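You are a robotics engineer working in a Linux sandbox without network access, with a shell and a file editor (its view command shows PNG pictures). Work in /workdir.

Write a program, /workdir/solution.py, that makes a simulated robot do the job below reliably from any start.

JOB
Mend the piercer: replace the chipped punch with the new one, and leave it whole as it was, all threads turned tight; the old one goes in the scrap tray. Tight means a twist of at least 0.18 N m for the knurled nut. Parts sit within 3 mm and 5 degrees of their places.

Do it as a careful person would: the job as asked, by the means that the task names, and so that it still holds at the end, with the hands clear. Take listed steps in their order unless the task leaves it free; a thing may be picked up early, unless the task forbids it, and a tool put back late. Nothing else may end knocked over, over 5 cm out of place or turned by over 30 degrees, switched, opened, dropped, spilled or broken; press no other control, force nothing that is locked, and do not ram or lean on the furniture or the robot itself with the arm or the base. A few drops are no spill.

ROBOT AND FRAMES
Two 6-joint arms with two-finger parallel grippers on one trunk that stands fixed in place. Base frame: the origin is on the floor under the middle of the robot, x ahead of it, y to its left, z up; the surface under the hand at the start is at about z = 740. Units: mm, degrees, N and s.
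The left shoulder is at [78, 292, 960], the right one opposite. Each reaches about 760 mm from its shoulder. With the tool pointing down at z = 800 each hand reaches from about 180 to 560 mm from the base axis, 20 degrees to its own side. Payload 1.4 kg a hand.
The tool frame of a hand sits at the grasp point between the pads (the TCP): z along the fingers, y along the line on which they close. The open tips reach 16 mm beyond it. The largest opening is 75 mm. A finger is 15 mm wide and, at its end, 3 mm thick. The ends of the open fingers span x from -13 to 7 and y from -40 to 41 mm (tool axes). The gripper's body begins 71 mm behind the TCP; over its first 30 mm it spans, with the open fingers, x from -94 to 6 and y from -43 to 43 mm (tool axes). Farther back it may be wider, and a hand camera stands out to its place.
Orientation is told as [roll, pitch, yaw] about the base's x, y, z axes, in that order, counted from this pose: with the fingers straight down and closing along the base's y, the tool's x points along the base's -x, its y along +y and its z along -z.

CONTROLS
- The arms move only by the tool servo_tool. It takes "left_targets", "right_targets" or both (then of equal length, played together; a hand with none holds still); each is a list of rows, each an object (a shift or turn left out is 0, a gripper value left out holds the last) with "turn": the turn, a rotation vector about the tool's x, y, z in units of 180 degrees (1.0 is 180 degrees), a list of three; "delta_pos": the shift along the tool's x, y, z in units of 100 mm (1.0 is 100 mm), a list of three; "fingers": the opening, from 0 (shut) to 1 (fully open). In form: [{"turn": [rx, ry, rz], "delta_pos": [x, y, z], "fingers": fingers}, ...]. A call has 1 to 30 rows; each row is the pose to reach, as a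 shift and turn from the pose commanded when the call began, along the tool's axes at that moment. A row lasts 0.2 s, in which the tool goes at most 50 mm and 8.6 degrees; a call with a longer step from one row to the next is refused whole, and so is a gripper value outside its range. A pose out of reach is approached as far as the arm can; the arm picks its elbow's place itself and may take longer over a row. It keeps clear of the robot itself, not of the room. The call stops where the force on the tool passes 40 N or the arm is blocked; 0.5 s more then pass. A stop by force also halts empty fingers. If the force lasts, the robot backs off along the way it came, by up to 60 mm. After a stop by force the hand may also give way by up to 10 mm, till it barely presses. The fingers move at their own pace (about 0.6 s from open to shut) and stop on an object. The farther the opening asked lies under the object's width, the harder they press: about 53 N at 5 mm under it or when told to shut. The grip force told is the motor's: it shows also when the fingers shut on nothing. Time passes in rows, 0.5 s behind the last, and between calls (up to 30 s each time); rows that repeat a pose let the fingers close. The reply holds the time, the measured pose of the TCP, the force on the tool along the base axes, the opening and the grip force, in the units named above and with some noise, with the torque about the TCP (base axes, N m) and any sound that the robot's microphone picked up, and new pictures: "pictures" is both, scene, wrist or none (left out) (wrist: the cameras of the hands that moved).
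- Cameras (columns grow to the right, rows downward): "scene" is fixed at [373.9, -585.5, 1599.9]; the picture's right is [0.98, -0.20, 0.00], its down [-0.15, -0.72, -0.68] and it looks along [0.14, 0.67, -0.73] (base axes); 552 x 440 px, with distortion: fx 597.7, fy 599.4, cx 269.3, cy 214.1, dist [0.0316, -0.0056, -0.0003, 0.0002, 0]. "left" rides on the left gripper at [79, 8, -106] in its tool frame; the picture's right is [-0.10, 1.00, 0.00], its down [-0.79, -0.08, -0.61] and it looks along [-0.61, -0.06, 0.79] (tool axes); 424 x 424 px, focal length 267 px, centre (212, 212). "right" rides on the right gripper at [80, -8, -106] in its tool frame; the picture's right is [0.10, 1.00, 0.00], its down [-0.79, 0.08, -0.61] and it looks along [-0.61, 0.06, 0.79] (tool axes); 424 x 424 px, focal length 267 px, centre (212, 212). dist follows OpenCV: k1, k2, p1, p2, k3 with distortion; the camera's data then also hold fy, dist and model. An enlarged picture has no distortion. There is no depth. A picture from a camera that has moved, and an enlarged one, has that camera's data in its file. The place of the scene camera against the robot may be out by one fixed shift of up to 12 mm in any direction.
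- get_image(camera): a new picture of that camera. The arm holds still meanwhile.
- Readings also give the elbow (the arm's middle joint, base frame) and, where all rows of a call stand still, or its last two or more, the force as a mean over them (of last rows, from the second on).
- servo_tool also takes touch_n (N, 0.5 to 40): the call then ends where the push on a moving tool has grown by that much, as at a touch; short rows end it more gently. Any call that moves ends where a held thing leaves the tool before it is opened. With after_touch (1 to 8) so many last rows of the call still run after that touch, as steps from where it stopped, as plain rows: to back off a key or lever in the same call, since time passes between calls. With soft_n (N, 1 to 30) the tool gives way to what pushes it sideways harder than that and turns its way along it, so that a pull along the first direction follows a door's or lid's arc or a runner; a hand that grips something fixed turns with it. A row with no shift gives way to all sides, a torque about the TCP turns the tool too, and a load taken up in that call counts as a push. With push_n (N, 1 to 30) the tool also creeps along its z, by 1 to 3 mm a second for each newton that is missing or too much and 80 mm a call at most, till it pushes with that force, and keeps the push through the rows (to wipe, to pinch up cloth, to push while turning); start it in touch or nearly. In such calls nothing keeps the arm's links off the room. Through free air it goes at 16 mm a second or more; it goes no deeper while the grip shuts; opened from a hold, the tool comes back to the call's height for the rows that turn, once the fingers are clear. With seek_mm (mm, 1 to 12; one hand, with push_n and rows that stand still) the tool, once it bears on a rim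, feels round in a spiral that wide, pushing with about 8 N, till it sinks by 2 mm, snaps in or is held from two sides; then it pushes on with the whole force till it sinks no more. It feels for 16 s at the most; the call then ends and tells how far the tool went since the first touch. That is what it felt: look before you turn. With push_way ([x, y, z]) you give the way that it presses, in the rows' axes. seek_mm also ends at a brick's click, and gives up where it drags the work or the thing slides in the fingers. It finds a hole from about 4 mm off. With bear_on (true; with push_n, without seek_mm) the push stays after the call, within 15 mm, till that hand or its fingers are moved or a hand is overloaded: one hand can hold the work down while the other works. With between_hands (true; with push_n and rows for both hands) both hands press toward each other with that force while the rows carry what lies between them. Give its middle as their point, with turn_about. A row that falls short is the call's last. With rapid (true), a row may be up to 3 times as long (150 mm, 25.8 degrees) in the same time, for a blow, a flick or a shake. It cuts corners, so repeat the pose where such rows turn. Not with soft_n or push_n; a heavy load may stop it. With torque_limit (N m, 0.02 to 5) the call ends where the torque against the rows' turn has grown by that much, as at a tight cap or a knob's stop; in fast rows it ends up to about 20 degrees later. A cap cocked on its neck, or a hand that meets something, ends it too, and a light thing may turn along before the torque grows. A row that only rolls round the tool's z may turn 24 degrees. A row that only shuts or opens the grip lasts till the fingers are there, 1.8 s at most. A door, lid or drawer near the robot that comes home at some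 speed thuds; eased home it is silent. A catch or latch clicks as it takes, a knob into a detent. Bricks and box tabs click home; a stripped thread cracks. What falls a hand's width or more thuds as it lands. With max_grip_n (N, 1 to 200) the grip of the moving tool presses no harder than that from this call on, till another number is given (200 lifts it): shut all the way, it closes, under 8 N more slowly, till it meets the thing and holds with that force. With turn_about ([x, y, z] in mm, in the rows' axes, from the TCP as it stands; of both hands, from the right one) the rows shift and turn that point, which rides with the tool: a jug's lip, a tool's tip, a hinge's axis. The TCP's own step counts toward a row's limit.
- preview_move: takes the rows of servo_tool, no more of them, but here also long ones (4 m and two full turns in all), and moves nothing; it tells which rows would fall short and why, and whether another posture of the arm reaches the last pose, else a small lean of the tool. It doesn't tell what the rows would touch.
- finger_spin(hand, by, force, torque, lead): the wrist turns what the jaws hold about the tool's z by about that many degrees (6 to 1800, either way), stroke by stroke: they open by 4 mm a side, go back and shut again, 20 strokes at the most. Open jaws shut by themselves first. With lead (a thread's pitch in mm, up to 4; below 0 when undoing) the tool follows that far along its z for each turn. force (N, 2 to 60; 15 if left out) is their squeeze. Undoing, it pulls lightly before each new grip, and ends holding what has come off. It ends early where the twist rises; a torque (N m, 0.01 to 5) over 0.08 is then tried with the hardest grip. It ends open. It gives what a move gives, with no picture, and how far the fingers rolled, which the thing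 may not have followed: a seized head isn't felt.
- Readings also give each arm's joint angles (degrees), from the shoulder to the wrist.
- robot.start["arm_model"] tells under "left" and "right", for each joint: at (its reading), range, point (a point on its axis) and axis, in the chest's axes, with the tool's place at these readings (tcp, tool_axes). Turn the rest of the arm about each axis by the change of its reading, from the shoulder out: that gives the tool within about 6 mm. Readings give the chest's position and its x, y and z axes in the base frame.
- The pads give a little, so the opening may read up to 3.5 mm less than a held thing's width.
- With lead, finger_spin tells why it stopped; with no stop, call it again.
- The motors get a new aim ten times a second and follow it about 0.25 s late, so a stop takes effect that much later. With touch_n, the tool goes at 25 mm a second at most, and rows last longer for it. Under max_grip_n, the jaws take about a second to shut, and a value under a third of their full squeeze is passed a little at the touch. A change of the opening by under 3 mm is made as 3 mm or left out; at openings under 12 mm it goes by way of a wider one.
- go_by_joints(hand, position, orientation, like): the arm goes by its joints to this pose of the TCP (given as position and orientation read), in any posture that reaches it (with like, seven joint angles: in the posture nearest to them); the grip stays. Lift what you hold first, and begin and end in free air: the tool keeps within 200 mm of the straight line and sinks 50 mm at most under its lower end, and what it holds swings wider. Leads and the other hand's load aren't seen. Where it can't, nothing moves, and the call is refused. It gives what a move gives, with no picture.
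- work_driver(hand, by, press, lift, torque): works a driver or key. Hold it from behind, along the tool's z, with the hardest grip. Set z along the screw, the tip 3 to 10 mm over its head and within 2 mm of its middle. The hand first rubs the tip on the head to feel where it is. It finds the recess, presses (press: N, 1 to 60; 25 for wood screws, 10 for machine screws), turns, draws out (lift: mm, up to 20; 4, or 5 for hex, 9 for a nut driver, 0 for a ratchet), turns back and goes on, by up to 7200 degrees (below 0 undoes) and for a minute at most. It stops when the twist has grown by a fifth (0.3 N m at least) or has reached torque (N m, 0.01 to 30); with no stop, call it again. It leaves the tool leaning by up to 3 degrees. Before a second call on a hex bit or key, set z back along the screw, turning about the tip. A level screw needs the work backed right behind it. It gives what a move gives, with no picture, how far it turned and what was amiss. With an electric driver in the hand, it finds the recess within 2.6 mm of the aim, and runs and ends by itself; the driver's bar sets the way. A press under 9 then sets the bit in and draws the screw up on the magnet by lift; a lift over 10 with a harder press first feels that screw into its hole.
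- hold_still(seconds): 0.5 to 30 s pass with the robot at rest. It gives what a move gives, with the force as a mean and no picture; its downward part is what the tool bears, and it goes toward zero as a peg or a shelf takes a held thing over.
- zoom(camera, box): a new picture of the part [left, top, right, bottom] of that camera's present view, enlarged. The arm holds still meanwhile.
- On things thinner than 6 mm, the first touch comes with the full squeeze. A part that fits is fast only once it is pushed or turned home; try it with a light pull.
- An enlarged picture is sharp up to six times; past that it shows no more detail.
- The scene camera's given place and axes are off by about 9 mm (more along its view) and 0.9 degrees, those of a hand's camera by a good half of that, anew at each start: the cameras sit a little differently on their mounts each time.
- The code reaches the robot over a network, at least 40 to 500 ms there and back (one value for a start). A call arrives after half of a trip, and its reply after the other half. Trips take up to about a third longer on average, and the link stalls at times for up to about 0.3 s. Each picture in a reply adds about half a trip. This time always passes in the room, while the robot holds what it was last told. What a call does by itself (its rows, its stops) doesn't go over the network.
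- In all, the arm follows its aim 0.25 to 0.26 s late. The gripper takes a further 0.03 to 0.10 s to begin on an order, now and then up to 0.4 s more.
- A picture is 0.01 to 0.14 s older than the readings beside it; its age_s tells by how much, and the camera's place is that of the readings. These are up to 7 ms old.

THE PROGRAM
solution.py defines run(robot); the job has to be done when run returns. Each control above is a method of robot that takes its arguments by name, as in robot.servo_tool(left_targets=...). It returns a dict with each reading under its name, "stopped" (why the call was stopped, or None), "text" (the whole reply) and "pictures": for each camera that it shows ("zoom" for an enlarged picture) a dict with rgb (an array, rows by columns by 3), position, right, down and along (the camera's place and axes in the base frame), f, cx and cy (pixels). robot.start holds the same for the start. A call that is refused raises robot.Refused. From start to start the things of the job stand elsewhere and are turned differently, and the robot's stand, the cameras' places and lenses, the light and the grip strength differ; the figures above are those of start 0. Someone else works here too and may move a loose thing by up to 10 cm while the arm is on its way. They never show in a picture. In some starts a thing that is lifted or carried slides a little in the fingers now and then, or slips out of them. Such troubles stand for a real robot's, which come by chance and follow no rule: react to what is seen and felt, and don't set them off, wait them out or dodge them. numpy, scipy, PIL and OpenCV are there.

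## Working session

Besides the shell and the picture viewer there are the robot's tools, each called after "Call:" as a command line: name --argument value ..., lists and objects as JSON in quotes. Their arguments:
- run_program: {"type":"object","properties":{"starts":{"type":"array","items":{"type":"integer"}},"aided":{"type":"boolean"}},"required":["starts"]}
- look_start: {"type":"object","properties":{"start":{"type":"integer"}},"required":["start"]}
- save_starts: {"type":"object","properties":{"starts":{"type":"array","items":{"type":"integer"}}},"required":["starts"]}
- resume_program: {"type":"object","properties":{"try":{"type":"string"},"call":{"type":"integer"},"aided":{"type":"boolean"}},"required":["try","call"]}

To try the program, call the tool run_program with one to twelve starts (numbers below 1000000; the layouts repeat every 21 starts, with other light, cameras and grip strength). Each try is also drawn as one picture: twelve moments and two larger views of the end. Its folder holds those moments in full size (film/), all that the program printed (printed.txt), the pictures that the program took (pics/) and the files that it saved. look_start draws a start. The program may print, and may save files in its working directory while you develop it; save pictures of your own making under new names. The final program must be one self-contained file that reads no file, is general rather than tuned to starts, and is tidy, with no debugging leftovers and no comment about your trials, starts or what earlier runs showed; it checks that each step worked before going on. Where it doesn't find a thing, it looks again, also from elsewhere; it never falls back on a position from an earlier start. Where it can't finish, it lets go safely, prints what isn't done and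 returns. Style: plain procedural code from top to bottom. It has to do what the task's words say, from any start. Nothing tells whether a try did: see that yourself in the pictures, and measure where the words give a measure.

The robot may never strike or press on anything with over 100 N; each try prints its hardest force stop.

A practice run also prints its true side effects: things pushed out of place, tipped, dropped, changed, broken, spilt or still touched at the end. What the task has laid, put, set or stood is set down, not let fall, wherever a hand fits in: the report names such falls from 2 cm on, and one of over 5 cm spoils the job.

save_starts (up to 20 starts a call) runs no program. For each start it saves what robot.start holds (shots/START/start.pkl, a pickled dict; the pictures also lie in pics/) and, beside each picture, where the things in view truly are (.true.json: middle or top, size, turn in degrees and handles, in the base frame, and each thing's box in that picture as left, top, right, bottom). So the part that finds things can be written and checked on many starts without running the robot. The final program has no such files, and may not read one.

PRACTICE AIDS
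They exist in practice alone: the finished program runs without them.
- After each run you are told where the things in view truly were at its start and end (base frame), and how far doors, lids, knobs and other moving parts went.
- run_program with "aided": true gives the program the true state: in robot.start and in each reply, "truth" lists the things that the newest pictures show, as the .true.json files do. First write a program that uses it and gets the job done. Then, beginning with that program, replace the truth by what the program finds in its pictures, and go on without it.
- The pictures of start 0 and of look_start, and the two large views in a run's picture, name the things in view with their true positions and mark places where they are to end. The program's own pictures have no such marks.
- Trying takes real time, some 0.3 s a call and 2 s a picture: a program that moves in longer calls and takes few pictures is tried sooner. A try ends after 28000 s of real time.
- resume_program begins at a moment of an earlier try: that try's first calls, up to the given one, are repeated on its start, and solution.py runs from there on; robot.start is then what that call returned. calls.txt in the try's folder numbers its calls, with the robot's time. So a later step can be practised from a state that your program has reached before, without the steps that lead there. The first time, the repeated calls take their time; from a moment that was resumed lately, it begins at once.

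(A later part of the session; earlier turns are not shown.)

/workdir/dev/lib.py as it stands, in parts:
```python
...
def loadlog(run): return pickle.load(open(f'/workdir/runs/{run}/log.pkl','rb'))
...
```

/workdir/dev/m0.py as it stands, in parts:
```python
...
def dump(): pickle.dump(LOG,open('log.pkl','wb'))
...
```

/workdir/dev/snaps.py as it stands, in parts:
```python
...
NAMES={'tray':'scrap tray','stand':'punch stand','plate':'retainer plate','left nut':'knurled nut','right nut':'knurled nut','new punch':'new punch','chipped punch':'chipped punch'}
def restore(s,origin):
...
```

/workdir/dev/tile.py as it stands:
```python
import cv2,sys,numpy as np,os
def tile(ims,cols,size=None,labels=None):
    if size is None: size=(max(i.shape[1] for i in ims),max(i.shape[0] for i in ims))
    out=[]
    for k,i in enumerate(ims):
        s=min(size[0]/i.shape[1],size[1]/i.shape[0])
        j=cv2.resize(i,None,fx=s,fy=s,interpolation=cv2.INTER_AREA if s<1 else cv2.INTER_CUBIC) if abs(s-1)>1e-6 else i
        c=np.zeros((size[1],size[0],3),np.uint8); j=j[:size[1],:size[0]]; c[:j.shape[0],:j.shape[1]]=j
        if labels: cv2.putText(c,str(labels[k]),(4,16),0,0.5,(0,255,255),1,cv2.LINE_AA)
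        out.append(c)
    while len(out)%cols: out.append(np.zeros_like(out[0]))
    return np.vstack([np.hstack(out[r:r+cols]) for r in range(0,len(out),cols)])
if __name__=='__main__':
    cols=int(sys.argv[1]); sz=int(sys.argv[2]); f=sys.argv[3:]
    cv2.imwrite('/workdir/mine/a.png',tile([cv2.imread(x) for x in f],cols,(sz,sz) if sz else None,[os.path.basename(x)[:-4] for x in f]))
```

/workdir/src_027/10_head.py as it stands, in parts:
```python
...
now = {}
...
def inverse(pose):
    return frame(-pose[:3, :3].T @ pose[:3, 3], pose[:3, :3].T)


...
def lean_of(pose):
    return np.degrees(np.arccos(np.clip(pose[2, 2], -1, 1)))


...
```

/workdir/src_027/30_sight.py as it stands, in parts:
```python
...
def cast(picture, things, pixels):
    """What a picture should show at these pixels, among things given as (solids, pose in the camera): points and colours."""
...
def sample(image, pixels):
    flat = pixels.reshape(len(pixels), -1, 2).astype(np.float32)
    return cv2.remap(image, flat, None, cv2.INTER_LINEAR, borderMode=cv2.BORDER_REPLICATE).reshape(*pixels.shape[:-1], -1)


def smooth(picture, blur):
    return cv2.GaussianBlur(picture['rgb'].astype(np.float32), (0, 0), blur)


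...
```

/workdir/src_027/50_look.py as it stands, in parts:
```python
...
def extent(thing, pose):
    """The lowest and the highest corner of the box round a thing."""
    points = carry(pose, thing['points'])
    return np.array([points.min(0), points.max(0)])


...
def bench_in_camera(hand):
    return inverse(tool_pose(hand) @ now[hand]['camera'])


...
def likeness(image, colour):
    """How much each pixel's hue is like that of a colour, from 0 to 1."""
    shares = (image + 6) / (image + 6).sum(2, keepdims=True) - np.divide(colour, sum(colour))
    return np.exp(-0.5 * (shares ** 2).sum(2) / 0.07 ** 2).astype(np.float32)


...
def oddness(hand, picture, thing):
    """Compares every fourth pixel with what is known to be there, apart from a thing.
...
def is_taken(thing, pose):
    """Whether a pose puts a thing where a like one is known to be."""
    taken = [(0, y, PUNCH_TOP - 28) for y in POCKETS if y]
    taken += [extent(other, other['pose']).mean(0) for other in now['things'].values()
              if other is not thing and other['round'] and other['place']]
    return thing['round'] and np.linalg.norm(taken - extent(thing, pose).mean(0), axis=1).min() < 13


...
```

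```bash
cd /workdir; cat src/80_nuts* src/90_run*; cat dev/harness.py dev/base.py dev/full.py dev/e31.py
```

```text
# ---------------------------------------------------------------- the nuts

def on_stud(nut, yaw, height=0.0):
    return upright(*nut['seat'][:2, 3], nut['pose'][2, 3] + height, yaw)


def plan_strokes(nut):
    """The hand and the ends of its swing for turning a nut on its stud; the nut gets the grip for that."""
    points, best = edge_points(standing(nut)), (-np.inf,)
    points = points[points[:, 2] > PLATE_TOP + 2]
    for hand in HANDS:
        for tilt in range(5, 41, 5):
            yaws = heading(hand, nut['seat'][:3, 3]) + np.arange(-90, 91, 10)
            eases = [ease(hand, on_stud(nut, yaw) @ inverse(grip_of(nut, tilt)), nut['width'] + SPARE, points, 40) for yaw in yaws]
            for low, high in zip(*np.triu_indices(len(yaws), 3)):
                least = min(eases[low:high + 1])
                best = max(best, (min(1.5 * least, 0.3 + 0.7 * least) * (high - low + 3) - tilt / 8, hand, tilt, yaws[low], yaws[high]))
    _, hand, tilt, low, high = best
    nut['grip'] = grip_of(nut, tilt)
    dbg('strokes', hand, tilt, round(low), round(high), [round(posture(hand, on_stud(nut, y) @ inverse(nut['grip']))[1]) for y in (low, high)])
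    return hand, low, high


def reach_nut(nut, clockwise):
    """Brings a hand round a nut on its stud; gives the hand and the yaws at which its strokes start and end.

    The plan is made again after a look from above the nut, as that shows how far the arm truly reaches.
    """
    for again in (False, True):
        hand, low, high = plan_strokes(nut)
        start, end = (high, low) if clockwise else (low, high)
        nut['pose'] = on_stud(nut, start)
        if not again:
            travel(hand, nut['pose'] @ inverse(nut['grip']), nut['width'] + SPARE)
            look(hand)
    reach_for(hand, nut, nut['grip'])
    return hand, start, end


def pinch(hand, nut, force):
    set_fingers(hand, 0, max_grip_n=force)
    if abs(opening(hand) - nut['width']) > 5:
        set_fingers(hand, nut['width'] + SPARE)
        raise Missed('the fingers have not got the %s' % nut['name'])


def swing(hand, nut, start, end, height=0.0):
    """Turns the hand, and the nut in it, from one yaw to another."""
    yaws = np.linspace(start, end, 1 + int(np.ceil(abs(end - start) / 7.5)))[1:]
    follow(hand, [on_stud(nut, yaw, height) @ inverse(nut['grip']) for yaw in yaws], trust=0)


def swing_back(hand, nut, start, end):
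    """Opens the fingers and turns them round the nut for a new grip."""
    set_fingers(hand, nut['width'] + SPARE)
    yaws = np.linspace(start, end, 1 + int(np.ceil(abs(end - start) / 7.5)))[1:]
    path = [on_stud(nut, yaw, min(16, 3 * k)) for k, yaw in enumerate(yaws)] + [on_stud(nut, end, z) for z in (16, 12, 8, 4, 0)]
    follow(hand, [pose @ inverse(nut['grip']) for pose in path], trust=0.4)
    nut['pose'] = on_stud(nut, end)
    close_in(hand, nut, nut['grip'], 3.0)


def twist(hand):
    """The torque with which the hand turns clockwise about its fingers."""
    return -np.dot(now['reading'][hand + '_wrist_torque'], read_pose(hand)[:3, 2])


def unscrew(nut):
    """Turns a nut off its thread and lifts it on the stud; gives the hand that holds it."""
    hand, start, end = reach_nut(nut, False)
    for k in range(70):
        pinch(hand, nut, 200 if nut['pose'][2, 3] < PLATE_TOP + 1 else 40)
        held = inverse(tool_pose(hand)) @ nut['pose']
        swing(hand, nut, start, end)
        if nut['pose'][2, 3] > THREAD_TOP - 2:
            before = tool_pose(hand)
            move(hand, raised(before, 17), stride=3, trust=0)
            dbg2('pulled', k, nut['pose'][2, 3], tool_pose(hand)[2, 3] - before[2, 3], opening(hand))
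            if tool_pose(hand)[2, 3] - before[2, 3] > 6 and opening(hand) > nut['width'] - 4:
                dbg('off after', k, nut['pose'][2, 3])
                nut['pose'] = tool_pose(hand) @ held
                shut_on(hand, nut, nut['grip'])
                return hand
        swing_back(hand, nut, end, start)
    raise Stuck('the %s does not come off' % nut['name'])


def tighten(hand, nut, start, end):
    """Turns a nut on in small steps with the hardest grip; says whether the twist has shown it to be tight."""
    pinch(hand, nut, 200)
    twists = [twist(hand)]
    for yaw in np.arange(start, end + 3, -4):
        swing(hand, nut, yaw, yaw - 4)
        twists.append(twist(hand))
        nut['pose'] = on_stud(nut, yaw - 4)
        if twists[-1] > 0.45 or np.sum(np.array(twists) > 0.32) >= 3:
            dbg('tight', nut['pose'][2, 3], np.array(twists))
            return True
    dbg('not tight', nut['pose'][2, 3], np.array(twists))
    return False


def screw_on(nut):
    """Runs a nut down its stud and tightens it."""
    hand, start, end = reach_nut(nut, True)
    heights, hard = [np.inf, np.inf], False
    for _ in range(70):
        heights.append(nut['pose'][2, 3])
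        stalled = heights[-1] > heights[-3] - 0.3
        if heights[-1] < PLATE_TOP + 2 and (hard or stalled):
            if tighten(hand, nut, start, end):
                relax(hand)
                set_fingers(hand, nut['width'] + SPARE)
                dbg('heights', np.array(heights[2:]))
                return
        else:
            pinch(hand, nut, 40 if stalled else 25)
            swing(hand, nut, start, end, -8 if stalled else -2)
            hard = twist(hand) > 0.14
            dbg2('twist', twist(hand))
        swing_back(hand, nut, end, start)
    raise Stuck('the %s does not go tight' % nut['name'])


# ---------------------------------------------------------------- the job

def take(thing, destination):
    """Takes hold of a thing and gives the hand that has it.

    If no grip suits both ends, because of the reach or of the way that it lies, the thing is bound for a halfway place first.
    """
    thing['bound for'] = destination
    if thing['solids'] is NUT and thing['place'] == 'holder':
        return unscrew(thing)
    lean, plans = lean_of(thing['pose']), []
    remote = np.linalg.norm(gap(aside(thing)[0], thing['pose'])[:3]) > 40
    ways = [stood_up, laid_ready, laid_down] if thing['round'] and lean > 1 else [aside] * int(remote)
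    for way in [destination] * int(destination is not on_the_holder or not thing['round'] or lean < 25) + ways:
        plans.append((*plan_move(thing, way(thing)), way))
        if plans[-1][0] > (0.55 if way is on_the_holder and lean < 1 else 0.1):
            break
    value, hand, grip, thing['pose'], thing['bound for'] = max(plans, key=lambda plan: plan[0])
    tool = thing['pose'] @ inverse(grip)
    dbg('plan', thing['name'], thing['bound for'].__name__, np.array([plan[0] for plan in plans]), hand, 'lean %.0f tilt %.0f yaw %.0f' % (lean, np.degrees(np.arcsin(-tool[2, 0])), yaw_of(tool)))
    far, cramped = posture(hand, tool)[0] < -4, clearance(tool, thing['width'] + SPARE, edge_points(standing(thing))) < 1
    propped = not thing['round'] and lean_of(thing['pose']) > 10
    if (far or cramped or propped or thing['cramped']) and thing['place'] == 'loose' and np.ptp(extent(thing, thing['pose'])[:, 2]) < 48:
        rake(thing)
    if posture(hand, tool)[0] < -8:
        raise Missed('the %s is out of reach' % thing['name'])
    reach_for(hand, thing, grip)
    shut_on(hand, thing, grip)
    return hand


def lies_in_tray(thing):
    tray = now['things']['tray']
    locate(tray)
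    return (np.abs(extent(thing, inverse(tray['pose']) @ thing['pose'])) < (53, 68, 70)).all()


def bring(thing, destination):
    """Brings a thing to a destination, and begins anew wherever it is missed or lost."""
    for _ in range(16):
        try:
            locate(thing)
            hand = next((hand for hand in HANDS if now[hand]['held'] is thing), None)
            if not hand and destination is in_the_tray and lies_in_tray(thing):
                return
            if put(hand or take(thing, destination), thing, thing['bound for']) and thing['bound for'] is destination:
                return
        except Missed as trouble:
            dbg('MISSED', trouble)
            thing['place'] = None
    raise Stuck('the %s could not be brought to its place' % thing['name'])


def fasten(nut):
    for _ in range(5):
        locate(nut)
        if nut['place'] != 'holder':
            bring(nut, on_the_holder)
        try:
            return screw_on(nut)
        except Missed as trouble:
            dbg('MISSED', trouble)
            nut['place'] = None
    raise Stuck('the %s could not be screwed on' % nut['name'])


def check_scrap(punch):
    """Looks again that the old punch is in the tray, whatever has been moved meanwhile."""
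    for _ in range(3):
        punch['place'] = now['things']['tray']['place'] = None
        locate(now['things']['tray'])
        locate(punch)
        if lies_in_tray(punch):
            return
        bring(punch, in_the_tray)
    raise Stuck('the chipped punch does not stay in the tray')


def add_thing(name, solids, place, pose, **traits):
    """Notes a thing. Its stances (yaw, lean) are the chief ways that it may lie, and its tumbles the ways that it may differ from them.

    The fingers take it at its waist and reach past that by the bite.
    """
    now['things'][name] = {'name': name, 'solids': solids, 'points': edge_points([(solids, np.eye(4))]), 'place': place, 'pose': pose,
                           'round': False, 'least': 0.4, 'cramped': False, 'stances': [(0, 0)] + [(yaw, 90) for yaw in range(0, 180, 30)],
                           'tumbles': [np.eye(3)], 'heights': [0], 'near seat': place == 'holder', **traits}


def know_things():
    pocket, block = upright(0, 0, POCKET_FLOOR), upright(0, 0, BLOCK_TOP)
    rolls = [tipped(0, 0), tipped(0, 180)] + [tipped(yaw, lean) for lean, step in ((93, 18), (50, 30), (125, 45)) for yaw in range(0, 360, step)]
    skews = [turn(np.radians(skew)) for skew in itertools.product((0, -14, 14), (0, -25, 25, 60, -60), (0, -9, 9))]
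    punch = dict(round=True, least=0.23, tumbles=rolls, width=17.6, waist=30, bite=8, weight=1.1, seat=pocket, play=1, rim=BLOCK_TOP)
    add_thing('tray', TRAY, None, upright(30, 200), stances=[(yaw, 0) for yaw in range(-90, 90, 10)])
    add_thing('stand', STAND, None, upright(30, -200), least=0.23, stances=[(yaw, 0) for yaw in range(-45, 45, 15)])
    add_thing('new punch', NEW_PUNCH, None, upright(30, -200), aside=(-55, -160), **punch)
    add_thing('chipped punch', OLD_PUNCH, 'holder', pocket, aside=(-55, 160), **punch)
    add_thing('plate', PLATE, 'holder', block, stances=[(yaw, 0) for yaw in range(-90, 90, 5)], tumbles=skews, width=44, waist=5, bite=3.5, weight=5.3,
              seat=block, play=1, rim=PUNCH_TOP, aside=(-125, 0))
    for side, y in zip(('right', 'left'), STUDS):
        add_thing(side + ' nut', NUT, 'holder', upright(0, y, PLATE_TOP), round=True, tumbles=rolls, width=26, waist=10, bite=6, weight=0.4,
                  seat=upright(0, y, THREAD_TOP), play=0.2, rim=STUD_TOP, aside=(-115, 1.9 * y), heights=[0, -3.5, -7])


def set_up(robot):
    now.update(robot=robot, reading=robot.start, things={})
    know_things()
    for hand in HANDS:
        set_up_arm(hand, robot.start)
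        lens = robot.start['pictures'][hand]
        now[hand].update(lens=lens, camera=camera_in_tool(hand, lens), calibrated=False, sighted=False, parked=False, bench=upright(500, 0, 752),
                         doubt=np.diag(np.r_[np.radians([1.5, 3, 3, 4, 2, 2]), 40, 40, 6, np.radians(10)] ** 2))


def look_round():
    for hand in HANDS:
        survey(hand)
        travel(hand, view_pose(hand, 30, 190 * side_of(hand)))
        review(hand, look(hand))
    locate(now['things']['tray'])
    locate(now['things']['new punch'])


def withdraw():
    """Sets down whatever is still held, and takes both hands away."""
    for hand in HANDS:
        try:
            if now[hand]['held'] and not put(hand, now[hand]['held'], aside):
                set_down(hand, now[hand]['held'], aside(now[hand]['held'])[0])
                let_go(hand, 'loose')
        except Missed as trouble:
            print('While letting go:', trouble)
    for hand in HANDS:
        park(hand)


def run(robot):
    set_up(robot)
    things = now['things']
    steps = [('find the parts', look_round),
             ('take the right nut off', bring, things['right nut'], aside),
             ('take the left nut off', bring, things['left nut'], aside),
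             ('take the plate off', bring, things['plate'], aside),
             ('put the chipped punch in the tray', bring, things['chipped punch'], in_the_tray),
             ('fit the new punch', bring, things['new punch'], on_the_holder),
             ('put the plate on', bring, things['plate'], on_the_holder),
             ('screw the left nut on tight', fasten, things['left nut']),
             ('screw the right nut on tight', fasten, things['right nut']),
             ('check that the chipped punch is in the tray', check_scrap, things['chipped punch'])]
    try:
        while steps:
            steps[0][1](*steps[0][2:])
            steps.pop(0)
        print('The piercer is mended.')
    except (Stuck, Missed, robot.Refused) as trouble:
        print('Stopped: %s. Not done: %s.' % (trouble, '; '.join(step[0] for step in steps)))
    withdraw()

# ======== dev harness
import pickle as _pk, copy as _cp, traceback as _tb, sys as _sys, time as _time
_T0=_time.time(); _LOG=[]; _OUT=open('log.txt','w'); _N=[0]; _SNAP={}; _TRUTH={}; _DROP=[]
np.set_printoptions(precision=2,suppress=True,linewidth=220)
def dbg(*a):
    print('[%d t%.0f w%.0f]'%(_N[0],now['reading']['t'] if 'reading' in now else 0,_time.time()-_T0),*a,file=_OUT,flush=True); dbg2(*a)
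_OUT2=open('all.txt','w')
def dbg2(*a): print('[%d]'%_N[0],*a,file=_OUT2,flush=True)
def snapshot(name=''): pass
class _Spy:
    def __init__(s,r): s._r=r; s.start=r.start; s.Refused=r.Refused
    def __getattr__(s,n):
        f=getattr(s._r,n)
        def g(**kw):
            inj=False
            if n=='servo_tool' and _DROP:
                h='left' if 'left_targets' in kw else 'right'; rows=kw[h+'_targets']; t=now[h]['held']
                if t and _DROP[0]<len(rows):
                    k=_DROP.pop(); rows=rows[:k+3]; inj=True
                    kw[h+'_targets']=rows[:k]+[{**x,'fingers':(t['width']+7)/75} for x in rows[k:]+rows[-1:]]+[{**rows[-1],'fingers':0}]*3
                    kw[h+'_targets']=kw[h+'_targets'][-30:] if len(kw[h+'_targets'])<=30 else kw[h+'_targets'][:29]+[{**kw[h+'_targets'][28],'fingers':0}]
                elif t: _DROP[0]-=len(rows)
            r=f(**kw); _N[0]+=1
            if inj:
                r=dict(f(**{h+'_targets':[{'fingers':0}]})); _N[0]+=1; r['stopped']='injected drop of '+t['name']; now['reading']=r
                dbg('DROP',t['name'],(tool_pose(h)@t['grip'])[:3,3])
            if r.get('stopped'): dbg('STOPPED',n,r['stopped'])
            extra=[l for l in r['text'].split('\n') if l and not l.startswith(('t:','left_','right_','chest','left joints','right joints','taken','stops so far','stopped in')) and 'an f, cx' not in l]
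            if extra: dbg('TEXT',str(extra)[:260])
            _LOG.append((n,{k:v for k,v in kw.items() if not k.endswith('targets')},{k:v for k,v in r.items() if k not in('pictures','text')}))
            if r.get('truth'): _TRUTH['last']=r['truth']
            return r
        return g
def draw(picture,things,others=(),scale=2):
    im=cv2.resize(picture['rgb'][:,:,::-1],None,fx=scale,fy=scale,interpolation=cv2.INTER_CUBIC)
    pts,_,_=visible_edges(picture,things,list(others))
    for p in (project(picture,pts)+0.5)*scale-0.5: cv2.circle(im,(int(p[0]*16),int(p[1]*16)),12,(0,255,0),-1,cv2.LINE_AA,4)
    return im
_fit=fit; _FITS=[]
def _name(group):
    for k,v in globals().items():
        if v is group[0][0] and k.isupper(): return k
    return 'other'
def fit(picture,group,guess,others,firmness,reach=0.0,tries=2):
    f=_fit(picture,group,guess,others,firmness,reach,tries)
    g=gap(guess[0],f['pose']); g[3:]*=57.3
    dbg2('  fit#%d'%len(_FITS),_name(group),'sc %.2f n %d'%(f['score'],f['count']),g.round(1))
    _FITS.append(dict(call=_N[0],name=_name(group),picture=picture,group=group,guess=guess,others=others,firmness=firmness,reach=reach,tries=tries,found=f))
    return f
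def _wrap(body):
    def run(robot):
        try: body(_Spy(robot))
        except Exception: _tb.print_exc(file=_OUT); print('EXC',_tb.format_exc().strip().split('\n')[-1][:150])
        _pk.dump(dict(log=_LOG,fits=_FITS,snap=_SNAP),open('log.pkl','wb')); _OUT.flush()
    return run
_search=search
def search(hand,picture,thing,strictness):
    _SNAP[_N[0],thing['name']]=dict(hand=hand,picture=picture,now=_cp.deepcopy({k:v for k,v in now.items() if k!='robot' and k!='reading'}),reading={k:v for k,v in now['reading'].items() if k!='pictures'})
    for t in _SNAP[_N[0],thing['name']]['now']['things'].values(): t.pop('bound for',0)
    tr=_TRUTH.get('last'); _SNAP[_N[0],thing['name']]['truth']=tr
    _search(hand,picture,thing,strictness)
    if tr and thing['name'] not in('stand','tray'):
        L=tr if isinstance(tr,list) else tr['things']; o=[t for t in L if t['name']=='punch holder']
        if o: _TRUTH['o']=np.r_[o[0]['centre'][:2],752]
        dbg('   truth',[(np.round(np.array(t['centre'])-_TRUTH.get('o',0)).tolist(),t['yaw'],t['tilt']) for t in L if t['name'].split()[-1]==thing['name'].split()[-1] and ('punch' not in t['name'] or t['name']==thing['name'])])
def err(hand,goal):
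    e=outer_gap(goal,tool_pose(hand)); e[3:]*=57.3; return e.round(1)
def state():
    for t in now['things'].values(): dbg('  ',t['name'],t['place'],t['pose'][:3,3],'yaw %.0f lean %.1f'%(yaw_of(t['pose']),lean_of(t['pose'])))
_run=run
def body(robot):
    _run(robot); state(); print('t=%.0f calls=%d'%(now['reading']['t'],_N[0]))
run=_wrap(body)
_run=run; _put=put; _HAD=set(); _RNG=[]
def put(hand,thing,destination):
    key=thing['name'],destination.__name__
    if key not in _HAD and destination in (aside,on_the_holder,in_the_tray) and _RNG[0].random()<0.7: _DROP[:]=[int(_RNG[0].integers(3,40))]
    _HAD.add(key)
    try: return _put(hand,thing,destination)
    finally: _DROP[:]=[]
def body(robot):
    _RNG.append(np.random.default_rng(int(abs(robot.start['left_position'][0])*10+abs(robot.start['right_force'][0])*1000)))
    _run(robot); state(); print('t=%.0f calls=%d'%(now['reading']['t'],_N[0]))
run=_wrap(body)
```

```bash
cd /workdir; ls runs | tail -30; grep -n "search\|MISSED\|plan new" runs/028_start81/log.txt | head -50; cat dev/snaps.py dev/a29.py dev/lib.py
```

```text
026_start48
026_start50
026_start51
026_start54
026_start56
026_start57
026_start58
026_start59
027_start60
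027_start61
027_start62
027_start63
027_start64
027_start65
027_start70
027_start72
027_start74
027_start75
027_start79
027_start80
028_start103
028_start81
028_start82
028_start84
028_start86
028_start87
028_start89
028_start92
028_start95
028_start96
1:[13 t22 w30] search tray 0.62 from [108.85  -3.94   0.  ] at [119.06 -14.83   8.73] lean 0
2:[15 t24 w33] search stand 0.02 from [ 50.22 -49.37   0.  ] at [ 38.38 -37.17   3.89] lean 0
3:[17 t26 w36] search stand 0.07 from [32.19 -6.85 20.  ] at [21.76 15.51 24.09] lean 0
4:[19 t28 w38] search stand 0.11 from [ 219.02 -260.14  -12.  ] at [ 232.89 -270.29   -2.9 ] lean 0
5:[21 t30 w41] search stand 0.15 from [-21.8   87.93  22.76] at [-17.3   91.24  26.33] lean 1
6:[23 t33 w48] search new punch 0.0 from [ 238.74 -309.65  -12.  ] at [ 250.92 -321.98    0.46] lean 141
7:[25 t36 w57] search new punch 0.07 from [  2.1  -40.12  42.  ] at [-11.83 -12.93  33.87] lean 95
8:[27 t40 w66] search new punch 0.38 from [ 73.54 398.46   0.  ] at [ 97.56 401.3  -17.78] lean 86
10:[38 t63 w94] search stand 0.06 from [   4.   -103.95   11.1 ] at [  6.34 -82.94  17.62] lean 0
11:[40 t65 w97] search stand 0.48 from [  36.75 -210.22    0.  ] at [  39.89 -200.64    5.11] lean 0
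17:[144 t342 w448] MISSED the right nut has slipped
19:[151 t354 w460] search right nut 0.62 from [ -87.25 -149.67   12.67] at [ -93.75 -144.25    9.4 ] lean 2
30:[285 t693 w905] MISSED the left nut has slipped
32:[292 t705 w916] search left nut 0.61 from [-115.97  152.21   12.67] at [-116.02  162.43    9.65] lean 1
43:[362 t854 w1072] MISSED the chipped punch has slipped
45:[370 t870 w1085] search chipped punch 0.38 from [93.66  0.18 14.37] at [121.78   9.25  16.02] lean 92
47:[370 t870 w1108] plan new punch laid_ready [-5.56  0.73] left lean 86 tilt 25 yaw 0
48:[373 t892 w1121] MISSED the new punch is not where it was
49:[378 t899 w1132] search new punch 0.1 from [116.31 392.4    0.  ] at [109.58 404.27  16.13] lean 11
50:[380 t903 w1143] search new punch 0.06 from [ 54.11 403.65   0.  ] at [ 64.52 405.03  -1.01] lean 124
51:[382 t907 w1151] search new punch 0.03 from [126.88 427.48   0.  ] at [127.85 457.51  27.92] lean 47
52:[384 t912 w1160] search new punch 0.01 from [129.49 467.88   0.  ] at [123.57 499.31  25.32] lean 110
53:[386 t916 w1168] search new punch 0.18 from [ 99.28 401.69 -12.  ] at [106.06 400.11  17.63] lean 119
55:[391 t924 w1177] search new punch 0.15 from [ 77.05 402.61   0.  ] at [ 95.29 396.63  10.7 ] lean 126
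56:[393 t928 w1183] search new punch 0.1 from [ 38.57 400.14  -0.  ] at [ 59.26 398.26  12.87] lean 120
57:[395 t932 w1192] search new punch 0.02 from [123.69 405.08   0.  ] at [122.93 428.24 -15.43] lean 89
58:[397 t936 w1200] search new punch 0.0 from [116.02 404.31  -0.  ] at [140.18 411.97 -24.05] lean 91
59:[399 t940 w1204] search new punch 0.1 from [ 99.14 401.5  -12.  ] at [110.39 406.48 -14.68] lean 99
61:[404 t949 w1215] search new punch 0.14 from [ 94.45 391.6    0.  ] at [ 92.74 398.93   8.61] lean 118
62:[406 t953 w1221] search new punch 0.15 from [ 40.8 401.    0. ] at [ 48.79 400.35   2.72] lean 123
63:[408 t957 w1228] search new punch 0.33 from [103.55 434.93   0.  ] at [180.82 432.43 -16.25] lean 101
65:[408 t957 w1262] plan new punch laid_ready [-99.    -2.07  -2.07] left lean 101 tilt 35 yaw 62
67:[411 t980 w1279] MISSED the new punch is not where it was
68:[416 t987 w1291] search new punch 0.05 from [118.32 390.08   0.  ] at [113.01 398.25  17.14] lean 120
69:[418 t992 w1299] search new punch 0.07 from [ 57.18 402.34   0.  ] at [ 68.47 402.84   0.29] lean 125
70:[420 t996 w1306] search new punch 0.01 from [130.71 477.3    0.  ] at [104.62 490.6   22.53] lean 45
71:[422 t1000 w1313] search new punch 0.01 from [127.15 426.2    0.  ] at [134.41 438.33  19.7 ] lean 123
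72:[424 t1004 w1319] search new punch 0.11 from [180.74 431.66 -12.  ] at [203.71 457.81 -16.89] lean 99
74:[429 t1012 w1328] search new punch 0.06 from [ 78.1  400.42   0.  ] at [105.46 399.63 -14.34] lean 95
75:[431 t1016 w1333] search new punch 0.01 from [124.79 402.79   0.  ] at [127.58 416.34  21.67] lean 46
76:[433 t1020 w1340] search new punch 0.09 from [ 39.63 398.04   0.  ] at [ 56.95 397.33   6.71] lean 123
77:[435 t1025 w1350] search new punch 0.24 from [117.06 402.03   0.  ] at [140.67 414.31 -19.93] lean 112
78:[437 t1029 w1356] search new punch 0.0 from [182.98 432.73 -12.  ] at [199.12 445.61   0.28] lean 93
80:[437 t1029 w1390] plan new punch laid_ready [-99.     0.44] left lean 112 tilt 30 yaw -3
81:[443 t1052 w1408] MISSED the new punch is not where it was
82:[449 t1062 w1423] search new punch 0.06 from [119.18 391.61   0.  ] at [117.85 407.32 -10.64] lean 88
83:[451 t1066 w1429] search new punch 0.07 from [ 57.9  403.59   0.  ] at [ 76.48 399.29  14.57] lean 130
84:[453 t1070 w1438] search new punch 0.01 from [126.04 480.95   0.  ] at [ 96.98 501.89  29.58] lean 45
85:[455 t1075 w1446] search new punch 0.01 from [128.11 427.76   0.  ] at [135.2  438.57  18.59] lean 124
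86:[457 t1079 w1454] search new punch 0.13 from [136.83 408.81 -12.  ] at [147.59 419.48 -22.4 ] lean 103
exec(open('/workdir/dev/lib.py').read())
NAMES={'tray':'scrap tray','stand':'punch stand','plate':'retainer plate','left nut':'knurled nut','right nut':'knurled nut','new punch':'new punch','chipped punch':'chipped punch'}
def restore(s,origin):
    now.clear(); now['things']={}; know_things(); fresh=now['things']
    now.update({k:v for k,v in s['now'].items() if k!='things'}); now['reading']=s['reading']
    for n,t in s['now']['things'].items():
        for k in ('place','pose','grip','near seat'):
            if k in t: fresh[n][k]=t[k]
    for h in HANDS:
        if now[h]['held']: now[h]=dict(now[h],held=fresh[now[h]['held']['name']])
    T={}
    for t in s['truth'] or []:
        if 'centre' in t and 'tilt' in t and 'yaw' in t: T.setdefault(t['name'],[]).append((np.array(t['centre'])-origin,t['yaw'],t['tilt']))
    if 'scrap tray' in T and fresh['tray']['place']:
        c,y,_=T['scrap tray'][0]; fresh['tray']['pose']=upright(c[0],c[1],0,y)
    return T
def all_snaps(run,starts):
    for st in starts:
        L=loadlog(f'{run}_start{st}'); origin=None
        for (call,name),s in L['snap'].items():
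            for t in s['truth'] or []:
                if t['name']=='punch holder': origin=np.r_[t['centre'][:2],752]
            if origin is None: continue
            T=restore(s,origin); yield st,call,name,s,T,L
def true_of(name,T):
    c=T.get(NAMES[name],[])
    if 'nut' in name:
        o=now['things']['left nut' if name=='right nut' else 'right nut']
        c=[x for x in c if np.linalg.norm(x[0][:2]-o['pose'][:2,3])>15]
    return c[0] if c else None
# second stage on stored zooms
exec(open('/workdir/dev/snaps.py').read())
import collections
SOL={'NUT':'nut','OLD_PUNCH':'chipped punch','NEW_PUNCH':'new punch','PLATE':'plate','TRAY':'tray','STAND':'stand'}
rng=np.random.default_rng(0); res=collections.defaultdict(list); seen=set(); ims=[]; labs=[]
only=sys.argv[1].split(','); starts=[int(x) for x in sys.argv[2:]]
for st,call,name,s,T,L in all_snaps('024',starts):
    hand,thing=s['hand'],now['things'][name]; t=true_of(name,T)
    if name.split()[-1] not in only and name.split()[0] not in only: continue
    c=call
    for f in L['fits']:
        if not(f['call']==c+2 and f['reach']==22 and SOL[f['name']] in name): continue
        c+=2; pic=f['picture']; view=bench_in_camera(hand)
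        old=inverse(view)@f['guess'][0]; mid=extent(thing,old).mean(0)
        true=t is not None and t[0][2]>-50 and in_picture(pic,carry(view,t[0][None]),50)[0]
        if true: place=frame(t[0]+(*rng.normal(0,4,2),0)-mid)@old; place=resting(thing,(*extent(thing,place).mean(0)[:2],old[2,3]),old[:3,:3]); 
        else: place=old
        if true and thing['round']:
            eye=inverse(view)[:3,3]; ray=t[0]-eye; place=frame((ray/ray[2]-UP)*(extent(thing,place).mean(0)[2]-t[0][2]))@place
        if true and name=='tray': place=upright(*place[:2,3],0,t[1]+rng.normal(0,4))
        key=(st,name,true,tuple(np.round(extent(thing,place).mean(0)/25)),tuple(np.round(tool_pose(hand)[:3,3]/40)))
        if key in seen: continue
        seen.add(key)
        guesses=tumbled(hand,thing,place); lean=15 if len(thing['tumbles'])>1 else 0.5
        pose,score=sight(hand,pic,thing,guesses,firm(10,10,3,lean,lean,0.1 if thing['round'] else 10),16,3+len(guesses)//4)
        so=stands_out(hand,pic,thing,pose)
        if true:
            d=np.linalg.norm(extent(thing,pose).mean(0)-t[0]); res[name,'T'].append('%.2f|%.2f(d%.0f l%.0f/%d)'%(score,so,d,lean_of(pose),t[2]))
            bad=score<0.5 or d>9 or thing['round'] and abs(lean_of(pose)-t[2])>20
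        else: res[name,'F'].append('' if score<0.3 else '%.2f|%.2f%s'%(score,so,'x'*int(is_taken(thing,pose)))); bad=score>0.44 and not is_taken(thing,pose)
        if bad and score>0.3: ims.append(drawq(pic,[(thing['solids'],view@pose)],in_front(hand)+placed(standing(thing),view),3,25)); labs.append('%d:%d %s %.2f'%(st,c,true,score))
for k in sorted(res): print(k,*[x for x in res[k] if x])
if ims: show(ims[:15],5,300,labs[:15])
import sys,glob,json,pickle,os
sys.path.insert(0,'/workdir/dev')
exec(''.join(open(f).read() for f in sorted(glob.glob('/workdir/src/*.py'))))
from tile import tile
np.set_printoptions(precision=2,suppress=True,linewidth=220)
def loadpic(p):
    d=json.load(open(p[:-4]+'.json')); d['rgb']=cv2.imread(p)[:,:,::-1].copy(); return d
def loadlog(run): return pickle.load(open(f'/workdir/runs/{run}/log.pkl','rb'))
def draw(picture,things,others=(),scale=2,size=12):
    im=cv2.resize(picture['rgb'][:,:,::-1],None,fx=scale,fy=scale,interpolation=cv2.INTER_CUBIC)
    pts,_,_=visible_edges(picture,things,list(others))
    for p in (project(picture,pts)+0.5)*scale-0.5: cv2.circle(im,(int(p[0]*16),int(p[1]*16)),size,(0,255,0),-1,cv2.LINE_AA,4)
    return im
def show(ims,cols,size=None,labels=None,name='a'):
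    cv2.imwrite(f'/workdir/mine/{name}.png',tile(ims,cols,(size,size) if size else None,labels))
def all_points(things):
    return np.vstack([carry(pose,outline(s,inverse(pose)[:3,3])[:,:3]) for s,pose in things])
def bundle(items,G,free,iters=5,prior=2.0,widths=(2.5,1.5,1.0)):
    """items: dicts picture, model(G)->group, pose, others(G), firmness"""
    G=dict(G); G0=dict(G)
    for it in range(iters):
        A=np.eye(len(free))/prior**2; b=np.array([G0[k]-G[k] for k in free])/prior**2; scs=[]; cache={}
        def M(model,k):
            if (id(model),k) not in cache: cache[id(model),k]=model(G if k is None else {**G,k:G[k]+0.002})
            return cache[id(model),k]
        for item in items:
            pic=item['picture']; group=M(item['model'],None); F=item.get('firmness',firm(30,30,30,6,6,6)); oth=item.get('others',[])
            f=snap(pic,group,item['pose'],oth,item['pose'],F,widths); T=item['pose']=f['pose']; scs.append(f['score'])
            pts,nrm,con=visible_edges(pic,placed(group,T),oth); P=all_points(placed(group,T))
            idx=np.array([np.argmin(((P-p)**2).sum(1)) for p in pts])
            px=project(pic,pts); off,st=nearby_edges(smooth(pic,0.7),px,nrm,con,2.5*widths[0]+1)
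            wd=widths[0] if it<iters-2 else widths[-1]
            m=st*np.exp(-0.5*(off/wd)**2); w=m/(m.sum(1,keepdims=True)+0.15); r=(w*off).sum(1)/(w.sum(1)+1e-9); w=w.sum(1)
            bs=np.c_[nrm,-(nrm*pts[:,:2]).sum(1)/pts[:,2]]*(pic['f']/pts[:,2:])@T[:3,:3]
            Jp=np.c_[bs,np.cross(carry(inverse(T),pts),bs)]; Jg=[]
            for k in free:
                Pk=all_points(placed(M(item['model'],k),T))
                Jg.append(((project(pic,Pk[idx])-px)*nrm).sum(1)/0.002 if len(Pk)==len(P) else 0*r)
            Jg=np.array(Jg).T; s=np.sqrt(w)[:,None]; Jp=Jp*s;Jg=Jg*s;r=r*s[:,0]
            Q=np.eye(len(r))-Jp@np.linalg.solve(Jp.T@Jp+F,Jp.T)
            A+=Jg.T@Q@Jg; b+=Jg.T@Q@r
        d=np.linalg.solve(A,b)
        for k,x in zip(free,d): G[k]+=np.clip(x,-1,1)
        print(it,'%.3f'%np.mean(scs),{k:round(float(G[k]),2) for k in free})
    print('sd',dict(zip(free,np.sqrt(np.diag(np.linalg.inv(A))).round(2))))
    return G
def dbg(*a): pass
def dbg2(*a): pass
def snapshot(*a): pass
def drawq(picture,things,others=(),scale=3,crop=None):
    im=cv2.resize(picture['rgb'][:,:,::-1],None,fx=scale,fy=scale,interpolation=cv2.INTER_CUBIC)
    g=min(3,130/np.median(im)); im=np.clip(im*g,0,255).astype(np.uint8)
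    pts,n,c=visible_edges(picture,things,list(others)); px=project(picture,pts)
    off,st=nearby_edges(smooth(picture,0.7),px,n,c,3.5); m=(st*np.exp(-0.5*off**2)).max(1)
    for p,q in zip((px+0.5)*scale-0.5,m): cv2.circle(im,(int(p[0]*16),int(p[1]*16)),18,(0,255,0) if q>0.6 else (255,255,0) if q>0.3 else (0,0,255),-1,cv2.LINE_AA,4)
    if crop:
        a=np.maximum((px.min(0)-crop)*scale,0).astype(int); b=((px.max(0)+crop)*scale).astype(int); im=im[a[1]:b[1],a[0]:b[0]]
    return im
def refit(f): return fit(f['picture'],f['group'],f['guess'],f['others'],f['firmness'],f['reach'],f['tries'])
def drawf(f,g=None,scale=3,crop=10): return drawq(f['picture'],placed(f['group'],(g or f['found'])['pose']),f['others'],scale,crop)
```

```bash
cd /workdir; du -sh runs; ls -la runs/028_start81 runs/025_start21 | head -40; cat > dev/a40.py <<'EOF'
# features of stored search fits
exec(open('/workdir/dev/snaps.py').read())
SOL={'NUT':'nut','OLD_PUNCH':'chipped punch','NEW_PUNCH':'new punch','PLATE':'plate','TRAY':'tray','STAND':'stand'}
rows=[]
run=sys.argv[1]
for st in map(int,sys.argv[2:]):
    L=loadlog(f'{run}_start{st}'); origin=None; first={}
    for (call,name),s in L['snap'].items():
        for t in s['truth'] or []:
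            if t['name']=='punch holder' and origin is None: origin=np.r_[t['centre'][:2],752]
    for (call,name),s in L['snap'].items():
        if origin is None: break
        T=restore(s,origin); hand,thing=s['hand'],now['things'][name]; c=call
        for f in L['fits']:
            if not(f['call']==c+2 and f['reach']==16 and f['name'] in SOL and SOL[f['name']] in name): continue
            c+=2; pic=f['picture']; view=bench_in_camera(hand)
            if f['found']['score']<0.25: continue
            pose=inverse(view)@f['found']['pose']; score=f['found']['score']*min(1,f['found']['count']/40)
            tr=L['log'][c-1][2].get('truth') or s['truth'] or []
            tt=[np.array(t['centre'])-origin for t in list(tr)+list(s['truth'] or []) if t['name']==NAMES[name]]
            mid=extent(thing,pose).mean(0); d=min([np.linalg.norm((t-mid)[:2]) for t in tt],default=999)
            pixels,hits,exp,odd=oddness(hand,pic,thing)
            cov=(cast(pic,[(thing['solids'],view@pose)],pixels)[0][:,2]<hits[:,2]).reshape(odd.shape)
            if cov.sum()<3: continue
            im=sample(smooth(pic,1.0),pixels.reshape(*odd.shape,2))
            like=likeness(im,thing['solids'][0]['colour'])
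            px=pic['f']/np.linalg.norm((view@pose)[:3,3])/4
            dist=cv2.distanceTransform(np.uint8(~cov),cv2.DIST_L2,3)/px
            ring=(dist>3)&(dist<14)
            rows.append(dict(run=run,st=st,call=c,name=name,d=d,score=score,odd=odd[cov].sum()/(cov.sum()+20),like=like[cov].mean(),oddlike=(odd*like)[cov].sum()/(cov.sum()+20),ring=odd[ring].mean(),ringlike=(odd*like)[ring].mean(),lean=lean_of(pose),mid=mid,low=extent(thing,pose)[0,2],taken=is_taken(thing,pose),last=np.linalg.norm((extent(thing,thing['pose']).mean(0)-mid)[:2]),col=np.median(im[cov],axis=0)))
    print(st,len(rows),flush=True)
pickle.dump(rows,open(f'/workdir/mine/feat_{run}_{sys.argv[2]}.pkl','wb'))
EOF
(timeout 560 python3 dev/a40.py 028 81 82 84 86 87 89 92 95 96 103 > mine/f1.txt 2>&1 &  timeout 560 python3 dev/a40.py 025 21 24 26 28 32 40 31 39 > mine/f2.txt 2>&1; wait); cat mine/f1.txt mine/f2.txt
```

```text
13G	runs
runs/025_start21:
total 133888
drwxr-xr-x   4 agent agent      4096 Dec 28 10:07 .
drwxr-xr-x 105 agent agent      4096 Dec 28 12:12 ..
-rw-r--r--   1 agent agent     85747 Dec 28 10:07 all.txt
-rw-r--r--   1 agent agent     21917 Jan  1  1970 calls.txt
drwxr-xr-x   2 agent agent      4096 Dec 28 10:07 film
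-rw-r--r--   1 agent agent   1301388 Jan  1  1970 film.png
-rw-r--r--   1 agent agent 135552939 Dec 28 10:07 log.pkl
-rw-r--r--   1 agent agent      8769 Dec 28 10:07 log.txt
drwxr-xr-x   2 agent agent     20480 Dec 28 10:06 pics
-rw-r--r--   1 agent agent        40 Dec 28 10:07 printed.txt
-rw-r--r--   1 agent agent     81276 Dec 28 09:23 solution.py

runs/028_start81:
total 232296
drwxr-xr-x   4 agent agent      4096 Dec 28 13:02 .
drwxr-xr-x 105 agent agent      4096 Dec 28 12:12 ..
-rw-r--r--   1 agent agent     93936 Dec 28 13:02 all.txt
-rw-r--r--   1 agent agent     19736 Jan  1  1970 calls.txt
drwxr-xr-x   2 agent agent      4096 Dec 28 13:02 film
-rw-r--r--   1 agent agent   1367258 Jan  1  1970 film.png
-rw-r--r--   1 agent agent 236224430 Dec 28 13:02 log.pkl
-rw-r--r--   1 agent agent     26936 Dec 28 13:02 log.txt
drwxr-xr-x   2 agent agent     20480 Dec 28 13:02 pics
-rw-r--r--   1 agent agent       226 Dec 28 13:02 printed.txt
-rw-r--r--   1 agent agent     83483 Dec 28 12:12 solution.py
Traceback (most recent call last):
  File "/workdir/dev/a40.py", line 20, in <module>
    tt=[np.array(t['centre'])-origin for t in list(tr)+list(s['truth'] or []) if t['name']==NAMES[name]]
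                 ~^^^^^^^^^^
KeyError: 'centre'
Traceback (most recent call last):
  File "/workdir/dev/a40.py", line 20, in <module>
    tt=[np.array(t['centre'])-origin for t in list(tr)+list(s['truth'] or []) if t['name']==NAMES[name]]
                 ~^^^^^^^^^^
KeyError: 'centre'
```

```bash
cd /workdir; df -h . | tail -1; sed -i "s/if t\['name'\]==NAMES\[name\]\]/if t['name']==NAMES[name] and 'centre' in t]/; s/if t\['name'\]=='punch holder' and origin is None/if t['name']=='punch holder' and 'centre' in t and origin is None/" dev/a40.py
(timeout 560 python3 dev/a40.py 028 81 82 84 86 87 89 92 95 96 103 > mine/f1.txt 2>&1 &  timeout 560 python3 dev/a40.py 025 21 24 26 28 32 40 31 39 > mine/f2.txt 2>&1; wait); cat mine/f1.txt mine/f2.txt
```

```text
/dev/vda        252G   14G   68G  17% /
81 42
82 50
84 69
86 74
87 146
Traceback (most recent call last):
  File "/workdir/dev/a40.py", line 19, in <module>
    tr=L['log'][c-1][2].get('truth') or s['truth'] or []
       ~~~~~~~~^^^^^
IndexError: list index out of range
Traceback (most recent call last):
  File "/workdir/dev/a40.py", line 19, in <module>
    tr=L['log'][c-1][2].get('truth') or s['truth'] or []
       ~~~~~~~~^^^^^
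IndexError: list index out of range
```

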